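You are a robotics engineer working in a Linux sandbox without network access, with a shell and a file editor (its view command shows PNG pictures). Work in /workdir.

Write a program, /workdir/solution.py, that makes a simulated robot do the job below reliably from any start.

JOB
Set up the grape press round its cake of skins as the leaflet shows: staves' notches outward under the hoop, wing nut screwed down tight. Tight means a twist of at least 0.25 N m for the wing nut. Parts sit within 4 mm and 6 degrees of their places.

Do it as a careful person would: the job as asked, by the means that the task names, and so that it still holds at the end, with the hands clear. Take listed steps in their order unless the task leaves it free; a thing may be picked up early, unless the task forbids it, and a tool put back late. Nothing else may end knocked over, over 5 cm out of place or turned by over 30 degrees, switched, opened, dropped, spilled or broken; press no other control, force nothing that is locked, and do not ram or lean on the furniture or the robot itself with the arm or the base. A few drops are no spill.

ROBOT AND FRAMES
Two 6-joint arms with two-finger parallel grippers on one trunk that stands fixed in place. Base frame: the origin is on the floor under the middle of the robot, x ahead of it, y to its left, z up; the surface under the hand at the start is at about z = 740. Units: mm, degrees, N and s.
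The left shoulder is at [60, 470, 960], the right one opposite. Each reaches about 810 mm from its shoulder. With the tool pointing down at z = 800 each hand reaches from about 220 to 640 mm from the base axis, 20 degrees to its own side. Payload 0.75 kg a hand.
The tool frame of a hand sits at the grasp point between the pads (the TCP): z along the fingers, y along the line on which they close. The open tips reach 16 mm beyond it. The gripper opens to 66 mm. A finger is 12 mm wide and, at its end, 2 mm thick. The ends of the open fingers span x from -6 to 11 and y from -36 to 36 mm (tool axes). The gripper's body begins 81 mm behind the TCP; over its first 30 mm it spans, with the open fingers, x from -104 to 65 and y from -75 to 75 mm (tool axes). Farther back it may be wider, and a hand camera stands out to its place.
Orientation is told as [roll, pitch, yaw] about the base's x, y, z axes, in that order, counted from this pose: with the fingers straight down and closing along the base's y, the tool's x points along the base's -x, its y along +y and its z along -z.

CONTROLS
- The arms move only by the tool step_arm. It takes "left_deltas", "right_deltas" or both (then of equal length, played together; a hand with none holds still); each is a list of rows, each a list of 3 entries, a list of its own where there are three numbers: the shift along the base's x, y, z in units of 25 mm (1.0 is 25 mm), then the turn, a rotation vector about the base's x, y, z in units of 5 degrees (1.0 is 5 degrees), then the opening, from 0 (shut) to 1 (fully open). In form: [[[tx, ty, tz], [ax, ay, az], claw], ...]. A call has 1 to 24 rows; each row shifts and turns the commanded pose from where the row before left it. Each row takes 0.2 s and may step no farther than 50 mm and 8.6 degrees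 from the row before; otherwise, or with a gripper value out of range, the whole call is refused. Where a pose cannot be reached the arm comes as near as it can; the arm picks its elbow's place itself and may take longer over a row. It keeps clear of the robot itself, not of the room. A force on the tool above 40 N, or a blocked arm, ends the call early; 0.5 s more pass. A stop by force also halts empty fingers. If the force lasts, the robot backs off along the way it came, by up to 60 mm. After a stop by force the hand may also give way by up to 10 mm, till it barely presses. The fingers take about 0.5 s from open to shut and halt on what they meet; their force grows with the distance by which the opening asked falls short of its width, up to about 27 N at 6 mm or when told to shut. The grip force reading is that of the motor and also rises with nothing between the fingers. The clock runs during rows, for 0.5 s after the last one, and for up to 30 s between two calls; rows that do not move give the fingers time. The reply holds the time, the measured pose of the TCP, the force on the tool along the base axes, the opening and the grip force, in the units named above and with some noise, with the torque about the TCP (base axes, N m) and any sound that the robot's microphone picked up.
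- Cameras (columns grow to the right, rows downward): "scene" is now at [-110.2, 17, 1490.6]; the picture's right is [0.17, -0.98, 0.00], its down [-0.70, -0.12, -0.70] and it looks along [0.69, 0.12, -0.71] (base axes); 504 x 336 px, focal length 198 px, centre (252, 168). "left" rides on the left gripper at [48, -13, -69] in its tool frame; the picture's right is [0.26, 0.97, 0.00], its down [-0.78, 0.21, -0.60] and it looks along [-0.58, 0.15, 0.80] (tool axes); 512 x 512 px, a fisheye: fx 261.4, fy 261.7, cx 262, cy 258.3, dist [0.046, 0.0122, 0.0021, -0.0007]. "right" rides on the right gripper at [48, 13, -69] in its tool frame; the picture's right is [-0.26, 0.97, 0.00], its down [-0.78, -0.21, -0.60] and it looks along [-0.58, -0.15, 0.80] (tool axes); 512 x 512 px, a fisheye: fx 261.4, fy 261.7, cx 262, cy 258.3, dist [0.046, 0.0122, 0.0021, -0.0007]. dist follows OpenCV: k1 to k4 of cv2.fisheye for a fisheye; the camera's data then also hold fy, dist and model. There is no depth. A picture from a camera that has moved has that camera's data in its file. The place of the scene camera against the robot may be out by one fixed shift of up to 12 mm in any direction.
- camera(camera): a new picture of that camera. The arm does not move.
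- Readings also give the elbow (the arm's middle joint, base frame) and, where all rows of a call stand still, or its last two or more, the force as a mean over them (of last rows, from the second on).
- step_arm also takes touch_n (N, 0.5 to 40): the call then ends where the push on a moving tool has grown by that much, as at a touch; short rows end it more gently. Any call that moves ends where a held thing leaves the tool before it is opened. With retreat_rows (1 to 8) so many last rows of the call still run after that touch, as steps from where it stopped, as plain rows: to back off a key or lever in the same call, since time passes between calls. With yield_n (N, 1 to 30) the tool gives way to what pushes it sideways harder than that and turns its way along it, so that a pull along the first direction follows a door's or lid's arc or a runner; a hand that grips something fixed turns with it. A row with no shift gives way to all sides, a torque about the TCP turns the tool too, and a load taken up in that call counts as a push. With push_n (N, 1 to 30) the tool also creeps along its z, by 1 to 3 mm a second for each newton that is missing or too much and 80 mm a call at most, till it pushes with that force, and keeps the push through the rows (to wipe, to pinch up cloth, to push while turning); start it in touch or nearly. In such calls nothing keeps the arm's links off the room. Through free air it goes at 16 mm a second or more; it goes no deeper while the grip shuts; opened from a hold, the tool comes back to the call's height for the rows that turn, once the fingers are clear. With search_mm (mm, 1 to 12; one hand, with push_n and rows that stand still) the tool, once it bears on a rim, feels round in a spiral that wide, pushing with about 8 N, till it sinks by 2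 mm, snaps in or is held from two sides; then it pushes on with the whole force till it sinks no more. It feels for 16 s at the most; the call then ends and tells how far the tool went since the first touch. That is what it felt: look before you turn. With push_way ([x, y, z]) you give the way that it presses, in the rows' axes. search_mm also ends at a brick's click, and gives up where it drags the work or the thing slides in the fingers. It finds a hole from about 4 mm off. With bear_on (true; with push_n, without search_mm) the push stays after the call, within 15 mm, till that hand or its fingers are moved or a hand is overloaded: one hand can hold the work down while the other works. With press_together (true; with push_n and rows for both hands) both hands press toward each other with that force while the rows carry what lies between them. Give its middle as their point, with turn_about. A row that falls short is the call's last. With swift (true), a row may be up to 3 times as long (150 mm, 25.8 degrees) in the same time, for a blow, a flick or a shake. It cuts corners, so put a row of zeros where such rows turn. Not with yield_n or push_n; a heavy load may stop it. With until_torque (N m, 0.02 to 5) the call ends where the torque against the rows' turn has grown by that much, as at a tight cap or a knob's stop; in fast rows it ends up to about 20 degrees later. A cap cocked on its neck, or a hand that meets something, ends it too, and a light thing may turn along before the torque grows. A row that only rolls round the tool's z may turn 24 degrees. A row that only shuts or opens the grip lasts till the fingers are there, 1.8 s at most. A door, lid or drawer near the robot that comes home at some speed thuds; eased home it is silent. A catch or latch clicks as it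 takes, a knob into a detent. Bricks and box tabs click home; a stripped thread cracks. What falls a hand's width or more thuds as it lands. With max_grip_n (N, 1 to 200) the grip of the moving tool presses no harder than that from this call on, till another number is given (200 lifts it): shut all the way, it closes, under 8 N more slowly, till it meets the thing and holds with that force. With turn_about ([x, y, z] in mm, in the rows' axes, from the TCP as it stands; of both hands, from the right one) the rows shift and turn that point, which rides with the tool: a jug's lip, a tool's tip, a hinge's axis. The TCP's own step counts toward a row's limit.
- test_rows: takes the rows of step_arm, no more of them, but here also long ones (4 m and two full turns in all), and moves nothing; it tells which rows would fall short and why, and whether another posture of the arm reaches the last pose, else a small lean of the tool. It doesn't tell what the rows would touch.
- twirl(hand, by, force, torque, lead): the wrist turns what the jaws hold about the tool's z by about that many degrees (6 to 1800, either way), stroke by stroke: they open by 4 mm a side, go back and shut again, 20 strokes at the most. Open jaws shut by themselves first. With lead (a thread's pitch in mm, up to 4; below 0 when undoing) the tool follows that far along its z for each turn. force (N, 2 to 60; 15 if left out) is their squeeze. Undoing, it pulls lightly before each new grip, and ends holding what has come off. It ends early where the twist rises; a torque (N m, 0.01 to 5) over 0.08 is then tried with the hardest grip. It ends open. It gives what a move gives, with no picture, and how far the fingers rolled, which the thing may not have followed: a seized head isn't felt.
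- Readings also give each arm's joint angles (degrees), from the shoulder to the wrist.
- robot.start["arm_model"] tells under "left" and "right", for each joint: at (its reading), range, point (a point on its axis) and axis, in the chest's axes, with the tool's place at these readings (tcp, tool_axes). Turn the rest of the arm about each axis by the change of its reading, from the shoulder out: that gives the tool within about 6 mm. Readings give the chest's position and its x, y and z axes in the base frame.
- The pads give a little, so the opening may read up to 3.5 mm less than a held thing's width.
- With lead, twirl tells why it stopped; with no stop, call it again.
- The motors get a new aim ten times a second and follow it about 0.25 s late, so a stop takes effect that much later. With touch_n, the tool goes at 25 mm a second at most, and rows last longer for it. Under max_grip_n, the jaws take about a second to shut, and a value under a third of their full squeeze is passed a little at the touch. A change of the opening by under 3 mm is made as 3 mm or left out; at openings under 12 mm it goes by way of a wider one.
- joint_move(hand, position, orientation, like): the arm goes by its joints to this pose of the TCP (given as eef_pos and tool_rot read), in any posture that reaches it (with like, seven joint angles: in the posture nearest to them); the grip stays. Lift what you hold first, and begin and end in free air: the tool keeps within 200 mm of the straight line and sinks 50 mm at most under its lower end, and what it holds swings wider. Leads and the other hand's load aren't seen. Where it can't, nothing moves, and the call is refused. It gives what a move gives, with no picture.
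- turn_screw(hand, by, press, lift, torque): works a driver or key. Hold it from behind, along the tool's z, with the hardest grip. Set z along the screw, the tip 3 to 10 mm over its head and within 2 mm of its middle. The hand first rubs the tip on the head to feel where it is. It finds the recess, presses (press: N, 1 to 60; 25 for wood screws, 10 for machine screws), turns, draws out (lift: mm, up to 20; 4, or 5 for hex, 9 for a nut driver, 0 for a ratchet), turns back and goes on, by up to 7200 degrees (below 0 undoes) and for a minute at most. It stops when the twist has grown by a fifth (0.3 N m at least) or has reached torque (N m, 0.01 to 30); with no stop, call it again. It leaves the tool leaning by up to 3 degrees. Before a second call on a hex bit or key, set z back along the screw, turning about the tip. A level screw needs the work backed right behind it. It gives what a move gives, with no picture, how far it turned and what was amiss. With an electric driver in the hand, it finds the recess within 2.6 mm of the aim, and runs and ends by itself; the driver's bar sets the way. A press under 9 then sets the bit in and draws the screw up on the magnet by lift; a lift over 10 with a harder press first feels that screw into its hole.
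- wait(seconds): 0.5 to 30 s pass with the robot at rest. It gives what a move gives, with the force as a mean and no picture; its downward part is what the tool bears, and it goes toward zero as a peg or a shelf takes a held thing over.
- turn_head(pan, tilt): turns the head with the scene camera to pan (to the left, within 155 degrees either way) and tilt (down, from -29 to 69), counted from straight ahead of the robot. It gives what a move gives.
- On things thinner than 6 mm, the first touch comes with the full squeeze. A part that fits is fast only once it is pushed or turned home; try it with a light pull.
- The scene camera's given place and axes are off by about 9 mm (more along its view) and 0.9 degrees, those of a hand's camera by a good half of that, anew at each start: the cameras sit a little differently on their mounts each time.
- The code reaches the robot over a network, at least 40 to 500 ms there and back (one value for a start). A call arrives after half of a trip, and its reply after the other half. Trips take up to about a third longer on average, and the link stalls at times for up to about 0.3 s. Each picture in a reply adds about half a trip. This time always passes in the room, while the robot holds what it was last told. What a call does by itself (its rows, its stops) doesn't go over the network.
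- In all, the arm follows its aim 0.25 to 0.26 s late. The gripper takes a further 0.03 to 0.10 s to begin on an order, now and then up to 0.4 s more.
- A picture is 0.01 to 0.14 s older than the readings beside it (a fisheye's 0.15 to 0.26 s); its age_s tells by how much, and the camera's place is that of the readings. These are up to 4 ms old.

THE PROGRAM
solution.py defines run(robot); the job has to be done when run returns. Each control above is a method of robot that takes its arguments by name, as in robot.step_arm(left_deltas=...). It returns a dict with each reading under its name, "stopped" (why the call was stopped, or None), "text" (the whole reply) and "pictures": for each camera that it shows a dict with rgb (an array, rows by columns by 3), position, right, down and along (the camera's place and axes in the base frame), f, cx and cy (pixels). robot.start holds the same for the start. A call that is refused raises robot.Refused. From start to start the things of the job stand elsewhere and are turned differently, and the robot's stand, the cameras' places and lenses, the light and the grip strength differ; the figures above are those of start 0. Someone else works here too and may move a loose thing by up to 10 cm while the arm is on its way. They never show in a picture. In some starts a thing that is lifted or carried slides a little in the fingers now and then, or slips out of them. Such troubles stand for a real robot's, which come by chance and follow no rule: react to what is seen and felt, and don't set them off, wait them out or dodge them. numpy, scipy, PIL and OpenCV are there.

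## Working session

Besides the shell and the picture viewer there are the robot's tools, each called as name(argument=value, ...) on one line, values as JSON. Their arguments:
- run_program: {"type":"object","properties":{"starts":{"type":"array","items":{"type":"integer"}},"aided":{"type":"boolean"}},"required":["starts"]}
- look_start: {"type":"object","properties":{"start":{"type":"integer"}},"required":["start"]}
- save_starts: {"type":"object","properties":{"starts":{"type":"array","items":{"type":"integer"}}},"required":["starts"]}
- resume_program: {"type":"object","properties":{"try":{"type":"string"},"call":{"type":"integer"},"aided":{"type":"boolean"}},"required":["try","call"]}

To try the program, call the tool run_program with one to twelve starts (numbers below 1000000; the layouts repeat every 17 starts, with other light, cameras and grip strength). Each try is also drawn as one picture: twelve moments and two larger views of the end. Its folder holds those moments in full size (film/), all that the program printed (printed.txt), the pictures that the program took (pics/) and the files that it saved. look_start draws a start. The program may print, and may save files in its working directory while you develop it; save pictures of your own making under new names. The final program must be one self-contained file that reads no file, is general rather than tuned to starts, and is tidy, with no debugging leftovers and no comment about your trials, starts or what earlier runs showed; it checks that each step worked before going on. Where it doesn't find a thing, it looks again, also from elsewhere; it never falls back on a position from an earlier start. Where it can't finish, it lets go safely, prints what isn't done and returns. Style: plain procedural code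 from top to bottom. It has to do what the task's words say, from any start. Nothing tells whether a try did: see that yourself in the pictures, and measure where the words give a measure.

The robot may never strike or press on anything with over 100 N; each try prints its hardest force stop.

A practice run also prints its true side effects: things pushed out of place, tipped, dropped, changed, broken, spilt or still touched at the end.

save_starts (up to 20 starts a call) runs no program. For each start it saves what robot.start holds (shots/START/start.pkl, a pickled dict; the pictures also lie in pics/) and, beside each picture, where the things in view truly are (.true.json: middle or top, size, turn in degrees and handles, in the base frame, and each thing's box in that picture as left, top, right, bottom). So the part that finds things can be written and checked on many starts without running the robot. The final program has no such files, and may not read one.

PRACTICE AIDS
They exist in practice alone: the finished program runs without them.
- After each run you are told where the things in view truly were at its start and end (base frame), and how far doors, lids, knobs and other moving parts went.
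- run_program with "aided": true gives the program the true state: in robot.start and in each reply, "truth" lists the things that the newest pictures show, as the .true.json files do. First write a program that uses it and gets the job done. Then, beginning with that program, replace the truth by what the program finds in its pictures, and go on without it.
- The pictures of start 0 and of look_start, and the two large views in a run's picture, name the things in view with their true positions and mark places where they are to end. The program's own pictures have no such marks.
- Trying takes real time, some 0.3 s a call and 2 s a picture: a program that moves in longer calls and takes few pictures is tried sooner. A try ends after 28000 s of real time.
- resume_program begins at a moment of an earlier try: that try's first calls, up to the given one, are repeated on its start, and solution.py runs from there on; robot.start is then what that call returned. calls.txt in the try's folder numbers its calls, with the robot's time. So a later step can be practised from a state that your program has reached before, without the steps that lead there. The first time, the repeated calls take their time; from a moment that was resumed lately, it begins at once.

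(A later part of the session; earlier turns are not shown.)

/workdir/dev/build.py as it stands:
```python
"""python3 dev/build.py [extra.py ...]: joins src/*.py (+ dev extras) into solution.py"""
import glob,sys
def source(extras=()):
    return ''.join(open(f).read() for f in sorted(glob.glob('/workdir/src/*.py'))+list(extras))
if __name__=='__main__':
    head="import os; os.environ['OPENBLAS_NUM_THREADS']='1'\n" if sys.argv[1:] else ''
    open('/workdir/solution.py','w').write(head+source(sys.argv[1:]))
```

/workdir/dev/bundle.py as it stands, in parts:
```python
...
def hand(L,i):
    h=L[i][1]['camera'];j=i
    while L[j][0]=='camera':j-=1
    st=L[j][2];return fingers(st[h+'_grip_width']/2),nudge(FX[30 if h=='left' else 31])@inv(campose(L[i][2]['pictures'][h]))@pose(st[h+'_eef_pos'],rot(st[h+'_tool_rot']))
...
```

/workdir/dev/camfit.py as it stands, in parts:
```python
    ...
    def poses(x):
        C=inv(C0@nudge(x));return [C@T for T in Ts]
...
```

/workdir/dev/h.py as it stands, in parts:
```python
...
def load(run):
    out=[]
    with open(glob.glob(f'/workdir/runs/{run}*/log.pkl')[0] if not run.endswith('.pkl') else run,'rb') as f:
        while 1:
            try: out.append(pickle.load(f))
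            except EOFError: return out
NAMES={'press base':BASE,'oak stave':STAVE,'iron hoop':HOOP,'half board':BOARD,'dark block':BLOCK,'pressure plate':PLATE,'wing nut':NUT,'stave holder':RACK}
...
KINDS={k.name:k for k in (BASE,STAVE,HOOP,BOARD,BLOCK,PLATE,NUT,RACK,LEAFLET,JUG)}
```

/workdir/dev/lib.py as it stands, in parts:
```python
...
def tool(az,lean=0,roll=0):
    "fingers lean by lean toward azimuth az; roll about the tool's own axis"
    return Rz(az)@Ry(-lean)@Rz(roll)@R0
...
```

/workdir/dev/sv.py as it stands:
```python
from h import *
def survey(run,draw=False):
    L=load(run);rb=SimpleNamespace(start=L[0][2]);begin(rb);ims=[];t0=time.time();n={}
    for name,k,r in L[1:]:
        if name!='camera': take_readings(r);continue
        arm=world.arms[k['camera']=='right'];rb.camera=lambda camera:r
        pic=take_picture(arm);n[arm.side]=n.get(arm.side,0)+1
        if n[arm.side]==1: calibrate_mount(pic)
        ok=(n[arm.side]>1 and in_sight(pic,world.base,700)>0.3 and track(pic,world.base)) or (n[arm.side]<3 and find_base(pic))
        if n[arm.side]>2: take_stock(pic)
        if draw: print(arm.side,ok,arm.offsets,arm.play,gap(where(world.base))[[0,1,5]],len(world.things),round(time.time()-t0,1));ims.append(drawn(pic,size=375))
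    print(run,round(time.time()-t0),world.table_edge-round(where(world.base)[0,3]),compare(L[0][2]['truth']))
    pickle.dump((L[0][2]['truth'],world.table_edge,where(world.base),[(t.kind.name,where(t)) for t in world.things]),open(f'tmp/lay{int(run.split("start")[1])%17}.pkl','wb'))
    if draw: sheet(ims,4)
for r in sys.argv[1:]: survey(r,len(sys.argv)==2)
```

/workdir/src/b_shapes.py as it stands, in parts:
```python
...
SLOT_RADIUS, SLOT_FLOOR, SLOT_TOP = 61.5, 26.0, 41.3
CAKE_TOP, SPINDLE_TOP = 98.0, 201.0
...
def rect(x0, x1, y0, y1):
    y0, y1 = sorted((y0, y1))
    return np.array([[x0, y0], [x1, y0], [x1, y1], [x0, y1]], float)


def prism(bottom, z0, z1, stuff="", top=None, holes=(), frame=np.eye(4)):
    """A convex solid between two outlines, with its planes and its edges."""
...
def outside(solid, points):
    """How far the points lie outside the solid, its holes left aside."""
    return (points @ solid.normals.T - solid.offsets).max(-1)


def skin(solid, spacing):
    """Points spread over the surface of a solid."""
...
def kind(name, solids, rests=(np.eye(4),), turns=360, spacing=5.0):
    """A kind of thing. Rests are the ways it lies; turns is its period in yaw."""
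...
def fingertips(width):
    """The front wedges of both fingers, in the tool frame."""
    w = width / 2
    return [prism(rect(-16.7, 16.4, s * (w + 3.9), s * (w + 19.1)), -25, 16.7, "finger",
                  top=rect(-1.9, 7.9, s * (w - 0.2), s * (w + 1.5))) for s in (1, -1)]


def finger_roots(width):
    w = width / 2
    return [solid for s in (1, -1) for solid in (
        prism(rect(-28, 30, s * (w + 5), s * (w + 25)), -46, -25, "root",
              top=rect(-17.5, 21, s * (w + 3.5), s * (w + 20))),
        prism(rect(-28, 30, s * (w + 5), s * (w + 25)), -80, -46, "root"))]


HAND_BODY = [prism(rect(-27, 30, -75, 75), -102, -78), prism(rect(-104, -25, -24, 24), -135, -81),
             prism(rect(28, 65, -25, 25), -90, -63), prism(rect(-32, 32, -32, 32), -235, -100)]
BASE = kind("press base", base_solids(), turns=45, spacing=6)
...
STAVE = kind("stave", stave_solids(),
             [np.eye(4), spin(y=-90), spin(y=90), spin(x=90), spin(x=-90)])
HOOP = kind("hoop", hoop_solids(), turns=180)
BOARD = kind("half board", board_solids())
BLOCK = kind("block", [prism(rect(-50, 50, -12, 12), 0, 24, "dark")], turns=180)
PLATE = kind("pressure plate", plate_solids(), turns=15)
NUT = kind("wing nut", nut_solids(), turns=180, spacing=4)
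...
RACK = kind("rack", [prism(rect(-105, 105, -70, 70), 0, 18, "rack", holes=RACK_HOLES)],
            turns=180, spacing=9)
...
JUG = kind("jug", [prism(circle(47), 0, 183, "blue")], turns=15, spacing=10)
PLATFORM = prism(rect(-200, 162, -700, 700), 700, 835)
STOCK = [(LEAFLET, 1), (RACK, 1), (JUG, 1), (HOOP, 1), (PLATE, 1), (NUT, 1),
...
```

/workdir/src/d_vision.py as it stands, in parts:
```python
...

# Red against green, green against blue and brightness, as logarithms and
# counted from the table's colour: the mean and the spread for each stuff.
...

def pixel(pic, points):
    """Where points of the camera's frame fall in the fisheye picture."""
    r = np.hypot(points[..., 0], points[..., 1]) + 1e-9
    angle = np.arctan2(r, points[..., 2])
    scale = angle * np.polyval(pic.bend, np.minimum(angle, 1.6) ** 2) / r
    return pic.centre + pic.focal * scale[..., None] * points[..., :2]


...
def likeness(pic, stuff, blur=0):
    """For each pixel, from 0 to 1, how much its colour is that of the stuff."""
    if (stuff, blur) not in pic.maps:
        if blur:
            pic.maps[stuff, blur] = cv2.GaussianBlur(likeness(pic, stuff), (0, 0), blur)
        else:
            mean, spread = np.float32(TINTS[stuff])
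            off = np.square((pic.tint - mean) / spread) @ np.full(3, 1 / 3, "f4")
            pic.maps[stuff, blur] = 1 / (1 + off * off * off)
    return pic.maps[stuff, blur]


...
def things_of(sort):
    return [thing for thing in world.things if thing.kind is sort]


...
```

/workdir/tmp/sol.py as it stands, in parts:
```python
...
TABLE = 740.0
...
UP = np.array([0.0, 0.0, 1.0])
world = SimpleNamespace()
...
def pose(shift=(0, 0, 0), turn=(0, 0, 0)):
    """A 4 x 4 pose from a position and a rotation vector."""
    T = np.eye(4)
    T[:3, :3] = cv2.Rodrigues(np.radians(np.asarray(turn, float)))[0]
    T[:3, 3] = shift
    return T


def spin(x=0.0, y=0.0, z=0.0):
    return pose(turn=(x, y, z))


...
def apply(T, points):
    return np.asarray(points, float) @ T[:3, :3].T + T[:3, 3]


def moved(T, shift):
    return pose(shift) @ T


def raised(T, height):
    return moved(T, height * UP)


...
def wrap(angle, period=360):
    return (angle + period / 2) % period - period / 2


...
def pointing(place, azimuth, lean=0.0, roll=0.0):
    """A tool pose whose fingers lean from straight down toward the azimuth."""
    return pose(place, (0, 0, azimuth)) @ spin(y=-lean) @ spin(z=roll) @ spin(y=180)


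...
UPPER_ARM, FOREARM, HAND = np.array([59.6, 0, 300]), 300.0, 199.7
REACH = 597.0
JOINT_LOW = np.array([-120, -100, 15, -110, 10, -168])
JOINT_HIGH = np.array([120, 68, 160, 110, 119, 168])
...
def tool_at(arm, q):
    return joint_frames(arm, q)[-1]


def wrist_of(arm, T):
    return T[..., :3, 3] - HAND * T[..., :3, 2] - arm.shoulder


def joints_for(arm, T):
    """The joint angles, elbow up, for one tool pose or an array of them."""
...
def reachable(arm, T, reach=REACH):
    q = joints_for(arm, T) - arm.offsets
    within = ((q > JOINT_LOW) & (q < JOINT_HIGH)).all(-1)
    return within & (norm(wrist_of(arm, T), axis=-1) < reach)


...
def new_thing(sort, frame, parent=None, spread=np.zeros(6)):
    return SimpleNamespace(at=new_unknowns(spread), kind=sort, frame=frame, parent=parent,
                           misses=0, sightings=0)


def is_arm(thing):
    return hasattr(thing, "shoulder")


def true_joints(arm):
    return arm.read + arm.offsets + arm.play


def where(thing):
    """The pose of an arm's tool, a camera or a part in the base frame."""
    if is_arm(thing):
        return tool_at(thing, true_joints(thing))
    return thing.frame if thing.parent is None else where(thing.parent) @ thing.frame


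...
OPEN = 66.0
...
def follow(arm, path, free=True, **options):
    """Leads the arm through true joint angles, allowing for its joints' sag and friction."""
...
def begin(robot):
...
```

```bash
cd /workdir; python3 - <<'E'
p='src/d_vision.py';s=open(p).read()
a=s.index('# Red against');b=s.index('def pixel(')
s=s[:a]+'''# Red against green, green against blue and brightness, as logarithms and counted
# from the table's colour: mean and spread for each stuff, in light and in shade.
TINTS = {
    "oak": [(0.25, 0.22, -0.55, 0.08, 0.15, 0.6), (0.19, 0.12, -0.1, 0.06, 0.1, 0.4)],
    "dark": [(0.17, 0.02, -0.47, 0.07, 0.12, 0.35), (0.29, 0.3, -1.25, 0.09, 0.18, 0.55)],
    "brass": [(0.06, 0.65, 0.1, 0.08, 0.2, 0.6), (0.17, 0.92, -0.7, 0.08, 0.25, 0.6)],
    "iron": [(-0.06, -0.16, -0.5, 0.06, 0.08, 0.35), (0, -0.08, -1.2, 0.12, 0.16, 0.55)],
    "red": [(0.7, -0.2, -0.4, 0.3, 0.15, 0.7), (0.95, 0, -1.4, 0.25, 0.2, 0.7)],
    "pine": [(0.06, 0.23, 0.05, 0.05, 0.09, 0.55)],
    "cake": [(0.25, -0.42, -0.5, 0.15, 0.15, 0.6)],
    "steel": [(-0.15, -0.25, 0.2, 0.1, 0.12, 0.8)],
    "rack": [(0.1, 0.17, 0.2, 0.05, 0.08, 0.5)],
    "finger": [(-0.15, -0.25, -0.9, 0.12, 0.15, 0.7)],
    "table": [(0, 0, 0, 0.05, 0.1, 0.6)],
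    "paper": [(-0.12, -0.17, 0.8, 0.06, 0.08, 0.3)],
    "blue": [(-0.65, -0.75, -0.3, 0.25, 0.25, 0.7)]}


'''+s[b:]
s=s.replace('''            mean, spread = np.float32(TINTS[stuff])
            off = np.square((pic.tint - mean) / spread) @ np.full(3, 1 / 3, "f4")
''','''            off = np.min([np.square((pic.tint - tint[:3]) / tint[3:]) @ np.full(3, 1 / 3, "f4")
                          for tint in np.float32(TINTS[stuff])], 0)
''')
open(p,'w').write(s)
E
(python3 dev/sv.py 012_start{17..22} 013_start{23,24,25} > tmp/o1 2>&1 & python3 dev/sv.py 013_start{26..33} > tmp/o2 2>&1; wait); cat tmp/o1 tmp/o2 | sed -E 's/(st|ho|ha|bl|wi|pr)\(-?[0-9]+,-?[0-9]+,-?[0-9]\) //g; s/(leaf|rack|jug)\[[^]]*\]-?[0-9]+/\1/g'
```

```text
012_start17 36 -210.0 leaf#4 rack#5 EXTRA stav[693. 150.]-50#1 EXTRA stav[594. 278.]82#1 jug#2
012_start18 45 -190.0 st(4,2,171) st(0,3,-1)? ha(4,1,0)? pr(3,0,0)? leaf#4 rack#5 jug#2
012_start19 47 -200.0 st(-6,-1,2)? pr(-4,-5,0)? leaf#4 rack#4
012_start20 31 -264.0 wi(5,-2,0)? leaf#4 rack#5 jug#2
012_start21 44 -238.0 MISS oak stave [648.0, 127.0, 791.0] wi(6,-2,0)? leaf#4 rack#5 EXTRA bloc[679. 102.]137#1 jug#2
012_start22 47 -262.0 st(1,2,3)? bl(4,-1,1)? wi(0,1,0)? rack#5 leaf#4
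013_start23 47 -221.0 st(-6,-3,0)? st(17,3,21)L? st(-11,-8,-167)? bl(-5,-3,0)? MISS dark block [721.0, -521.0, 752.0] MISS wing nut [623.0, -111.0, 757.0] leaf#5 rack#4
013_start24 41 -240.0 st(8,4,2)? st(6,-1,-1)? st(18,-5,-179)? ha(9,-1,-0)? bl(8,-3,1)? MISS wing nut [618.0, 223.0, 757.0] leaf#4 EXTRA bloc[540.  13.]-66#1 rack#4
013_start25 46 -198.0 st(5,1,-1)? bl(1,-2,-1)? leaf#4 rack#4
013_start26 39 -227.0 MISS oak stave [675.0, 30.0, 791.0] st(-9,3,3)? bl(-1,3,0)? bl(0,2,0)? rack#5 leaf#3
013_start27 26 -272.0 st(0,-2,138)L rack#5 leaf#2
013_start28 33 -224.0 bl(-7,-10,0)? leaf#4 rack#5 EXTRA stav[568. 183.]-131#1 EXTRA stav[568. 183.]52#1
013_start29 42 -203.0 MISS oak stave [623.0, 63.0, 791.0] st(7,-7,176) bl(4,-6,0)? MISS dark block [635.0, -537.0, 752.0] rack#5 leaf#3 EXTRA stav[627.  60.]-178#1
013_start30 36 -264.0 bl(-7,-3,1)? MISS wing nut [567.0, 49.0, 757.0] leaf#4 rack#4
013_start31 46 -244.0 MISS oak stave [581.0, 103.0, 791.0] bl(-5,-13,-1)? ha(-3,-14,-1)? leaf#4 rack#5 EXTRA bloc[622.  56.]-53#1 jug#2
013_start32 48 -214.0 st(-1,3,1)? leaf#4 rack#4
013_start33 24 -206.0 jug#3 leaf#3 rack#3
```

```bash
cd /workdir; cat > src/f_clear.py <<'E'


# ------------------------------------------------------------------ keeping clear

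FAR = 30.0
FINGER_POINTS = np.vstack([skin(fingertips(0)[0], 5)] + [skin(s, 10) for s in finger_roots(0)[:2]])
BODY_POINTS = np.vstack([skin(solid, 16) for solid in HAND_BODY])


def hand_points(opening):
    finger = FINGER_POINTS + [0, opening / 2, 0]
    return np.vstack([finger, finger * [1, -1, 1], BODY_POINTS])


def scene_without(*left_out):
    """The kinds and poses of the things that are not in a hand."""
    return [(thing.kind, where(thing)) for thing in world.things
            if not is_arm(thing.parent) and not any(thing is other for other in left_out)]


def distance_to(sort, points):
    distance = np.full(len(points), FAR)
    for solid in sort.solids:
        apart = outside(solid, points)
        if solid.stuff == "iron" and len(solid.holes) == 1:
            apart = np.maximum(apart, -outside(solid.holes[0], points))
        distance = np.minimum(distance, apart)
    return distance


def clearance(points, tools, scene, floor=0.0):
    """How far points of the tool keep from the scene at each pose; those behind count less."""
    placed = points @ tools[:, :3, :3].transpose(0, 2, 1) + tools[:, None, :3, 3]
    worth = 1 / np.clip(1 + (10 - points[:, 2]) / 50, 1, 2.5)
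    low, high = placed.min(1), placed.max(1)
    room = np.minimum(((placed[..., 2] - TABLE) * worth).min(1) + floor, FAR / 2.5)
    for sort, T in scene + [(PLATFORM, np.eye(4))]:
        cloud = apply(T, sort.cloud)
        a, b = cloud.min(0) - FAR, cloud.max(0) + FAR
        rows = np.flatnonzero(((high > a) & (low < b)).all(1) & (room > 0))
        i, j = np.nonzero(((placed[rows] > a) & (placed[rows] < b)).all(2))
        np.minimum.at(room, rows[i], distance_to(sort, apply(inv(T), placed[rows[i], j])) * worth[j])
    return room


def forearm_clear(arm, tools):
    """Whether the forearm keeps off the spindle at these tool poses."""
    swivel, lift = np.moveaxis(np.radians(joints_for(arm, tools) * arm.signs)[..., :2], -1, 0)
    lift = lift + np.arctan2(UPPER_ARM[0], UPPER_ARM[2])
    elbow = norm(UPPER_ARM) * np.stack(
        [np.sin(lift) * np.cos(swivel), np.sin(lift) * np.sin(swivel), np.cos(lift)], -1)
    along = wrist_of(arm, tools) - elbow
    top = apply(where(world.base), (0, 0, SPINDLE_TOP)) - arm.shoulder - elbow
    share = np.clip((top * along).sum(-1, keepdims=True) / FOREARM ** 2, 0, 1)
    return norm(top - share * along, axis=-1) > 55


def strain(arm, tools):
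    """A cost that grows toward the limits of the arm and is endless beyond them."""
    q = joints_for(arm, tools) - arm.offsets
    spare = np.minimum(q - JOINT_LOW, JOINT_HIGH - q)
    reach = norm(wrist_of(arm, tools), axis=-1)
    cost = np.square(np.maximum(1 - spare / 25, 0)).sum(-1) * 2 + np.maximum(reach / 60 - 8.7, 0) ** 2
    return np.where((spare.min(-1) > 3) & (reach < REACH - 5) & forearm_clear(arm, tools), cost, np.inf)


def carried_points(arm):
    points = hand_points(arm.width)
    if arm.held is None:
        return points
    return np.vstack([points, apply(arm.held.frame, arm.held.kind.marks)])


def joint_steps(corners, pace=4.0):
    """Joint angles from corner to corner, slower at both ends."""
    corners = np.array(corners)
    run = np.r_[0, np.cumsum(np.abs(np.diff(corners, axis=0) * [2, 2, 1.5, 1, 1, 0.6]).max(1))]
    share = np.linspace(0, 1, int(run[-1] / pace / 1.3) + 3)[1:]
    share -= 0.6 * np.sin(2 * np.pi * share) / (2 * np.pi)
    return np.transpose([np.interp(share * run[-1], run, column) for column in corners.T])


def detour(arm, T):
    """Joint angles for some pose above T and nearer to the shoulder."""
    while True:
        inward = (arm.shoulder - T[:3, 3]) * [1, 1, 0] * world.dice.uniform(0, 0.3)
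        shift = inward + world.dice.normal(0, 25, 3) + world.dice.uniform(30, 190) * UP
        via = moved(T, shift) @ pose(turn=world.dice.normal(0, 8, 3))
        if reachable(arm, via) or world.dice.random() < 0.02:
            return np.clip(joints_for(arm, via), JOINT_LOW + arm.offsets, JOINT_HIGH + arm.offsets)


def route(arm, goal):
    """The shortest of many ways to the goal that keeps well clear of everything."""
    here, start, end = where(arm), true_joints(arm), joints_for(arm, goal)
    points, scene = carried_points(arm), scene_without()
    ways = [[start, end]]
    for _ in range(30):
        first, last = detour(arm, here), detour(arm, goal)
        ways += [[start, first, end], [start, last, end], [start, first, last, end]]
    ends = np.array([here, goal])
    given = clearance(points, ends, scene)
    best, best_spare = None, -3.0
    for steps in sorted(map(joint_steps, ways), key=len):
        tools = np.array([tool_at(arm, q) for q in steps])
        away = norm(tools[:, None, :3, 3] - ends[:, :3, 3], axis=2)
        needed = np.minimum((given - 1 + away / 12).min(1), FAR / 2.5 - 0.1)
        spare = (clearance(points, tools, scene) - needed).min()
        if spare > best_spare and forearm_clear(arm, tools).all():
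            best, best_spare = steps, spare
        if best_spare >= 0:
            break
    return best


def travel(arm, goal):
    """Takes the arm to a pose by a clear way, and tells whether it got there."""
    steps = route(arm, goal)
    return steps is not None and not follow(arm, steps)


def park(arm):
    spot = pointing((250, np.sign(arm.shoulder[1]) * 440, 1090), 0)
    return norm((where(arm) - spot)[:3, 3]) < 40 or travel(arm, spot)
E
cat > src/g_plan.py <<'E'


# ------------------------------------------------------------------ choosing grips

PAD = np.array([3.0, 0.0, 10.5])
HOVER = 45.0


def grips(sites, azimuth, width, most_lean=60, cost=0.0, step=10):
    """Grips with level jaws at these sites, leaning about the line on which they close."""
    return [SimpleNamespace(tool=pointing(site, azimuth + flip, lean) @ pose(-PAD), width=width,
                            cost=cost + (lean / 45) ** 2 + (lean < -5) * 0.5 + off)
            for site, off in sites for flip in (0, 180)
            for lean in range(-most_lean, most_lean + 1, step)]


STAVE.grips = (
    grips([((-2.5, y, 89), abs(y) / 25) for y in (-8, 0, 8)], 90, 7)
    + grips([((0, 0, 70), 1)], 90, 12, 130, cost=2)
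    + grips([((-2.5, 0, 88), 0), ((-3, 0, 70), 0.5), ((3, 0, 70), 0.5)], 0, 38, 130, cost=1))
HOOP.grips = grips([((80, 0, 11), 0)], 0, 13.4)
BOARD.grips = grips([((26, y, 25), abs(y) / 30) for y in (-24, -12, 0, 12, 24)], 90, 14)
BLOCK.grips = grips([((x, 0, 12), (x / 30) ** 2) for x in (-32, -22, -12, 0, 12, 22, 32)], 0, 24)
PLATE.grips = grips([((0, 0, 15.5), 0)], 0, 34, 50, step=5)
NUT.grips = grips([((0, 0, 11), 0)], 0, 32.2, 50, step=5)


def turned(sort, T, angle):
    """The pose T, turned about the upright through the thing's middle."""
    axis = pose(apply(T, sort.middle))
    return axis @ spin(z=angle) @ inv(axis) @ T


def grip_strain(frame, choices, lift):
    """For each arm and grip, the cost of holding a thing at this frame and above it."""
    tools = frame @ np.array([grip.tool for grip in choices])
    return np.array([np.maximum(strain(arm, tools), strain(arm, raised(tools, lift)))
                     for arm in world.arms])


def grip_costs(sort, frame, choices, scene, play, lift=HOVER, own=None):
    """The same, with a cost for nearness to other things when the jaws have this play."""
    cost = grip_strain(frame, choices, lift)
    tools = frame @ np.array([grip.tool for grip in choices])
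    widths = np.array([grip.width for grip in choices])
    own = [(sort, frame if own is None else own)]
    for width in set(widths):
        points = hand_points(min(width + play, OPEN))
        which = np.flatnonzero((widths == width) & np.isfinite(cost).any(0))
        room = np.where(clearance(points, tools[which], own) > 0.8, FAR, 0)
        for height in (0, 14, 30, HOVER):
            left = room > 1.5
            room[left] = np.minimum(room[left], clearance(
                points, raised(tools[which[left]], height), scene, floor=8))
        cost[:, which] += np.where(room > 1.5, 8 / np.maximum(room, 1), np.inf)
    return cost


def pick_options(thing):
    """For each arm and grip, the least cost of taking the thing, and the turn that gives it."""
    sort, T = thing.kind, where(thing)
    turns = {0: 0}
    if sort is PLATE:
        turns = dict.fromkeys(range(0, 360, 15), 0)
    elif sort is HOOP:
        turns[180] = 0
    elif T[2, 2] > 0.9 and T[2, 3] < TABLE + 2.5:
        turns.update({-15: 1.5, 15: 1.5, -30: 4, 30: 4})
    scene = scene_without(thing)
    costs = np.array([extra + grip_costs(sort, turned(sort, T, angle), sort.grips, scene,
                                         22 + abs(angle) * (extra > 0) / 2, own=T)
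                      for angle, extra in turns.items()])
    return costs.min(0) + [grip.cost for grip in sort.grips], np.array(list(turns))[costs.argmin(0)]


def resting_spots(sort, scene):
    """Free places on the table where a thing could be set down, at several yaws."""
    grid = np.mgrid[world.table_edge + 55:620:30, -330:331:30].reshape(2, -1).T
    clouds = np.vstack([apply(T, other.cloud[::6]) for other, T in scene])
    clouds = clouds[clouds[:, 2] < TABLE + 130, :2]
    room = np.array([norm(clouds - spot, axis=1).min() for spot in grid])
    spread = norm((sort.cloud - sort.middle)[:, :2], axis=1).max()
    level = moved(sort.rests[0], -sort.middle * [1, 1, 0])
    return [pose((*spot, TABLE), (0, 0, yaw)) @ level
            for spot in grid[room > spread + 14] for yaw in range(0, 360, 20)]


def best_stopover(sort, choices, before, after, scene):
    """Where to set a thing down, so that it can be taken again in a grip that suits its seat."""
    first = np.flatnonzero(np.isfinite(before).any(0))
    second = np.flatnonzero(np.isfinite(after).any(0))
    if not len(first) or not len(second):
        return None
    before, given = before[:, first], [choices[i] for i in first]
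    after = after[:, second] + [sort.grips[i].cost for i in second]
    wanted = [sort.grips[i] for i in second]
    spots = resting_spots(sort, scene)
    hopes = [(before + grip_strain(spot, given, HOVER)).min()
             + (after + grip_strain(spot, wanted, HOVER)).min() for spot in spots]
    best = SimpleNamespace(cost=np.inf)
    for tried, index in enumerate(np.argsort(hopes)):
        if hopes[index] + 1.3 >= best.cost or (tried > 25 and best.cost < np.inf) or tried > 300:
            break
        down = before + grip_costs(sort, spots[index], given, scene, 14)
        cost = down.min() + (after + grip_costs(sort, spots[index], wanted, scene, 22)).min()
        if cost < best.cost:
            side, grip = np.unravel_index(down.argmin(), down.shape)
            best = SimpleNamespace(cost=cost, side=side, grip=first[grip], spot=spots[index])
    return best if best.cost < np.inf else None


def seat_costs(sort, seats, choices, leaving=None):
    """For each seat, arm and grip, the cost of bringing a thing there."""
    base, scene = where(world.base), scene_without(leaving)
    return np.array([grip_costs(sort, base @ seat, choices, scene, 4, sort.lift) for seat in seats])


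def plan_move(sort, seats):
    """Which loose thing of this kind to take, and how, to fill one of these seats."""
    after = seat_costs(sort, seats, sort.grips).min(0)
    plans = []
    for thing in things_of(sort):
        if thing.parent is None:
            before, turns = pick_options(thing)
            side, grip = np.unravel_index((before + after).argmin(), before.shape)
            plans.append(SimpleNamespace(thing=thing, before=before, turns=turns, spot=None,
                                         cost=(before + after).min(), side=side, grip=grip))
    if min((plan.cost for plan in plans), default=0) > 11:
        for plan in sorted(plans, key=lambda plan: plan.before.min())[:2]:
            stop = best_stopover(sort, sort.grips, plan.before, after, scene_without(plan.thing))
            if stop and stop.cost + 5 < plan.cost:
                plan.cost, plan.side, plan.grip, plan.spot = stop.cost + 5, stop.side, stop.grip, stop.spot
    best = min(plans, key=lambda plan: plan.cost, default=None)
    if best is None or best.cost == np.inf:
        return None
    best.turn = best.turns[best.side, best.grip]
    best.arm, best.grip = world.arms[best.side], sort.grips[best.grip]
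    return best


# ------------------------------------------------------------------ where the parts belong

STAVE_SEATS = [spin(z=45 * k) @ pose((SLOT_RADIUS, 0, SLOT_FLOOR)) for k in range(8)]
HOOP_SEAT = pose((0, 0, SLOT_FLOOR + 79), (0, 0, 90))
BOARD_SEATS = [pose((0, 0, CAKE_TOP), (0, 0, yaw)) for yaw in (90, -90)]
BLOCK_SEATS = [pose((x, 0, CAKE_TOP + 35), (0, 0, 90)) for x in (21.5, -21.5)]
PLATE_SEAT = pose((0, 0, CAKE_TOP + 59))
NUT_SEAT = pose((0, 0, SPINDLE_TOP - 3))
STAVE.lift, HOOP.lift, BOARD.lift, BLOCK.lift, PLATE.lift, NUT.lift = 40, 112, 50, 30, 58, 20


def all_turns(seat, step):
    return [seat @ spin(z=yaw) for yaw in range(0, 360, step)]
E
python3 - <<'E'
p='/workdir/src/b_shapes.py';s=open(p).read()
s=s.replace('PLATFORM = prism(rect(-200, 162, -700, 700), 700, 835)','PLATFORM = kind("platform", [prism(rect(-200, 162, -700, 700), 700, 835)], spacing=200)')
open(p,'w').write(s)
E
cat > dev/pl.py <<'E'
from h import *
L0=load('012_start17')[0][2]
def setup(n,shift=(0,0,0)):
    truth,edge,B,found=pickle.load(open(f'tmp/lay{n}.pkl','rb'));begin(SimpleNamespace(start=L0));world.table_edge=edge
    for t in truth:
        k=NAMES.get(t['name'])
        if k is BASE: world.base.frame=pose((*t['centre'][:2],TABLE),(0,0,wrap(t['yaw'],90)));continue
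        if k is None or k is RACK: continue
        R=spin(z=t['yaw'])@(spin(y=-90) if t['centre'][2]<750 and k is STAVE else np.eye(4))
        T=pose(t['centre'])@R@pose(-k.middle);T[2,3]=round(T[2,3]) if k is STAVE else TABLE
        world.things.append(new_thing(k,T))
    for name,T in found:
        if name in ('leaflet','rack','jug'): world.things.append(new_thing(KINDS[name],T))
    world.base.frame=moved(world.base.frame,shift)
def desc(g): return f"{g.width:.0f}/{np.degrees(np.arccos(-g.tool[2,2])):.0f}"
def fill(sort,seats):
    out=''
    for _ in range(3):
        p=plan_move(sort,seats)
        if p is None:
            a=seat_costs(sort,seats,sort.grips).min()
            return out+('NOSEAT' if a==np.inf else 'NOPICK')
        out+=f"{p.arm.side[0]}{desc(p.grip)}"+(f"t{p.turn}" if p.turn and sort is not PLATE else '')
        if p.spot is None:
            c=seat_costs(sort,seats,[p.grip])[:,p.side,0];p.thing.frame,p.thing.parent=seats[c.argmin()],world.base
            return out+f"={p.cost:.0f}"
        p.thing.frame=p.spot;out+='>'
    return out+'LOOP'
if __name__=='__main__':
  for n in map(int,sys.argv[1:]):
    setup(n);t0=time.time()
    o=[f"{k}:"+fill(STAVE,[STAVE_SEATS[k]]) for k in (0,1,7,2,6,3,5,4)]
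    o+=['|',fill(HOOP,all_turns(HOOP_SEAT,180))]+['|']+[fill(BOARD,[s]) for s in BOARD_SEATS]+['|']+[fill(BLOCK,all_turns(s,180)) for s in BLOCK_SEATS]+['|',fill(PLATE,all_turns(PLATE_SEAT,20)),fill(NUT,all_turns(NUT_SEAT,20))]
    print(n,where(world.base)[:2,3],' '.join(o),f"{time.time()-t0:.0f}s",flush=True)
E
time python3 dev/pl.py 0
```

```text
0 [419.   3.] 0:l7/40=3 1:l7/40=4 7:l7/0>r7/30=3 2:l7/30t15=5 6:l7/40=3 3:r7/40=4 5:l7/30=3 4:l7/30t15=7 | r13/10=2 | NOSEAT NOSEAT | r24/30=3 r24/20=4 | r34/30=2 l32/20=2 35s
real	0m35.704s
user	0m34.890s
sys	0m0.314s
```

```bash
cd /workdir; python3 - <<'E'
p='/workdir/src/f_clear.py';s=open(p).read()
s=s.replace('''        if solid.stuff == "iron" and len(solid.holes) == 1:
            apart = np.maximum(apart, -outside(solid.holes[0], points))
''','''        if sort is HOOP and solid.holes:
            hole = solid.holes[0]
            apart = np.maximum(apart, (hole.offsets - points @ hole.normals.T)[:, :-2].min(1))
''')
open(p,'w').write(s)
E
(python3 dev/pl.py 9 4 1 2 3 6 7 8 > tmp/o1 2>&1 & python3 dev/pl.py 5 14 10 11 12 13 15 16 > tmp/o2 2>&1; wait); cat tmp/o1 tmp/o2
```

```text
9 [535.  10.] 0:NOSEAT 1:l7/40=3 7:r7/40=3 2:l7/40=2 6:r38/50t15=8 3:r7/40=3 5:l7/40=4 4:l38/40t15=7 | r13/30=4 | r14/10>l14/40=5 r14/30>r14/40=6 | r24/20>l24/40=8 r24/40t15=10 | r34/45=3 l32/35=3 32s
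4 [500. -39.] 0:l7/0>r7/50=3 1:l7/40=3 7:l7/0>r7/30=2 2:l7/40=3 6:l7/60=6 3:l38/40=6 5:l7/40=3 4:l7/40>r7/30=4 | r13/20=2 | r14/20>l14/40=5 r14/30=6 | r24/30=5 r24/20=5 | r34/35=2 l32/45t30=8 53s
1 [451. -44.] 0:r7/40=3 1:l7/30=3 7:l7/0>r7/30=3 2:l7/30=3 6:l38/20>r7/40=2 3:l38/40=6 5:l7/40>r7/30=3 4:l38/50t-30=12 | r13/20=2 | r14/40=5 r14/30=6 | r24/20=5 r24/10=5 | r34/25=2 l32/40t-15=5 57s
2 [367.  -8.] 0:r7/40=2 1:l7/30=3 7:l7/0>r7/30=3 2:l7/40=2 6:l7/40=4 3:l7/20=4 5:l7/30=3 4:l7/20=4 | r13/10t180=2 | r14/40=5 r14/40=8 | r24/10=5 r24/10=5 | r34/20=2 r32/20=2 51s
3 [474. -27.] 0:l7/50=4 1:l7/30=3 7:r7/30=3 2:l7/30=3 6:l7/0>r7/40=2 3:l38/30=6 5:l7/30=4 4:l38/40=6 | r13/20t180=2 | r14/20=9 r14/0>r14/40=5 | r24/20=6 r24/10=5 | r34/30=2 l32/40=3 45s
6 [474. -84.] 0:r7/20=5 1:l7/40=3 7:l7/0>r7/30=3 2:l7/50=3 6:l7/0>r7/40=2 3:l7/40>r7/30=3 5:l7/40>r7/30=3 4:NOPICK | r13/20=2 | r14/40=5 r14/30=6 | r24/20=5 r24/40t30>r24/10=4 | r34/25=2 NOPICK 58s
7 [499. -86.] 0:l7/0>r7/50=3 1:l7/40=3 7:l7/0>r7/30=2 2:r7/50=4 6:l7/10>r7/40=2 3:l38/40=5 5:l7/50=5 4:l7/40=8 | r13/20=2 | r14/40t-15=7 r14/30t-15=7 | r24/20=5 r24/10=5 | r34/25=2 l32/50t15=6 48s
8 [415.  -8.] 0:l7/40=3 1:l7/30=3 7:r7/40t-15=8 2:l7/30=3 6:l7/40=4 3:l7/20=4 5:l7/30=2 4:l7/30=4 | r13/20t180=2 | r14/40=6 r14/40=5 | r24/10=5 r24/20=5 | r34/25=2 l32/30=2 27s
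5 [522.  55.] 0:l7/50=5 1:l7/30=3 7:l7/0>r7/40=3 2:l7/30=3 6:l7/40=5 3:l7/20=5 5:l7/30=4 4:l7/30=4 | r13/0>l13/30=2 | r14/20>l14/40=5 r14/50>l14/40=5 | r24/0>l24/30=6 r24/40=8 | r34/45=4 l32/25=3 51s
14 [508. -42.] 0:r7/50t-15=6 1:l7/40=3 7:r7/30=3 2:l7/40=3 6:r38/50=5 3:l38/40=6 5:l7/40=5 4:l7/30=6 | r13/30=2 | r14/30=7 r14/30=7 | r24/30=6 r24/10=6 | r34/35=2 l32/40=4 23s
10 [483.  46.] 0:l7/40=3 1:l7/30=3 7:l7/0>r7/40=3 2:l7/40=3 6:l7/50=5 3:l7/20=4 5:l7/40=4 4:l38/90=11 | l13/40t180=3 | r14/0>l14/40=5 r14/40=5 | r24/0>l24/20=5 r24/40=7 | r34/45=4 l32/30=2 57s
11 [435. -90.] 0:r7/40=2 1:l7/40=3 7:r7/30=3 2:r7/30=3 6:r7/50=5 3:l38/40=6 5:l7/40=4 4:l38/50=7 | r13/20=2 | r14/30=6 r14/20=7 | r24/10=5 r24/20=5 | r34/15=2 l32/35=4 23s
12 [461. -22.] 0:r7/40=3 1:l7/30=3 7:l7/0>r7/30=3 2:l7/40=2 6:l7/50t15=8 3:l7/30=6 5:l7/30=3 4:l38/50=5 | r13/20=2 | r14/40=6 r14/30=6 | r24/20t15=7 r24/40t-15=10 | r34/30=2 l32/35=4 32s
13 [ 474. -107.] 0:r7/30=3 1:l7/40=3 7:r7/30=4 2:l7/50=5 6:r7/40t-15=5 3:l38/40=5 5:l7/40=7 4:l7/40t-15=11 | r13/20=2 | r14/30=9 r14/20t15=10 | r24/20=5 r24/20=5 | r34/20=2 l32/50t30=9 24s
15 [421. -38.] 0:r7/40=3 1:l7/30=2 7:r7/30=4 2:l7/40=2 6:r38/50t15=8 3:l7/20=4 5:l7/30=3 4:l7/30=5 | r13/10t180=2 | r14/30=6 r14/30=6 | r24/20=5 r24/10=4 | r34/20=2 l32/35=2 25s
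16 [420. 103.] 0:l7/30=3 1:l7/30=3 7:l7/20=6 2:l7/40=3 6:l7/40=3 3:l7/40=3 5:l7/30=3 4:l7/20=4 | r13/30=3 | r14/20>l14/40=5 r14/40t-15>l14/40=5 | r24/40=7 r24/30=7 | r34/40=3 l32/10=3 37s
```

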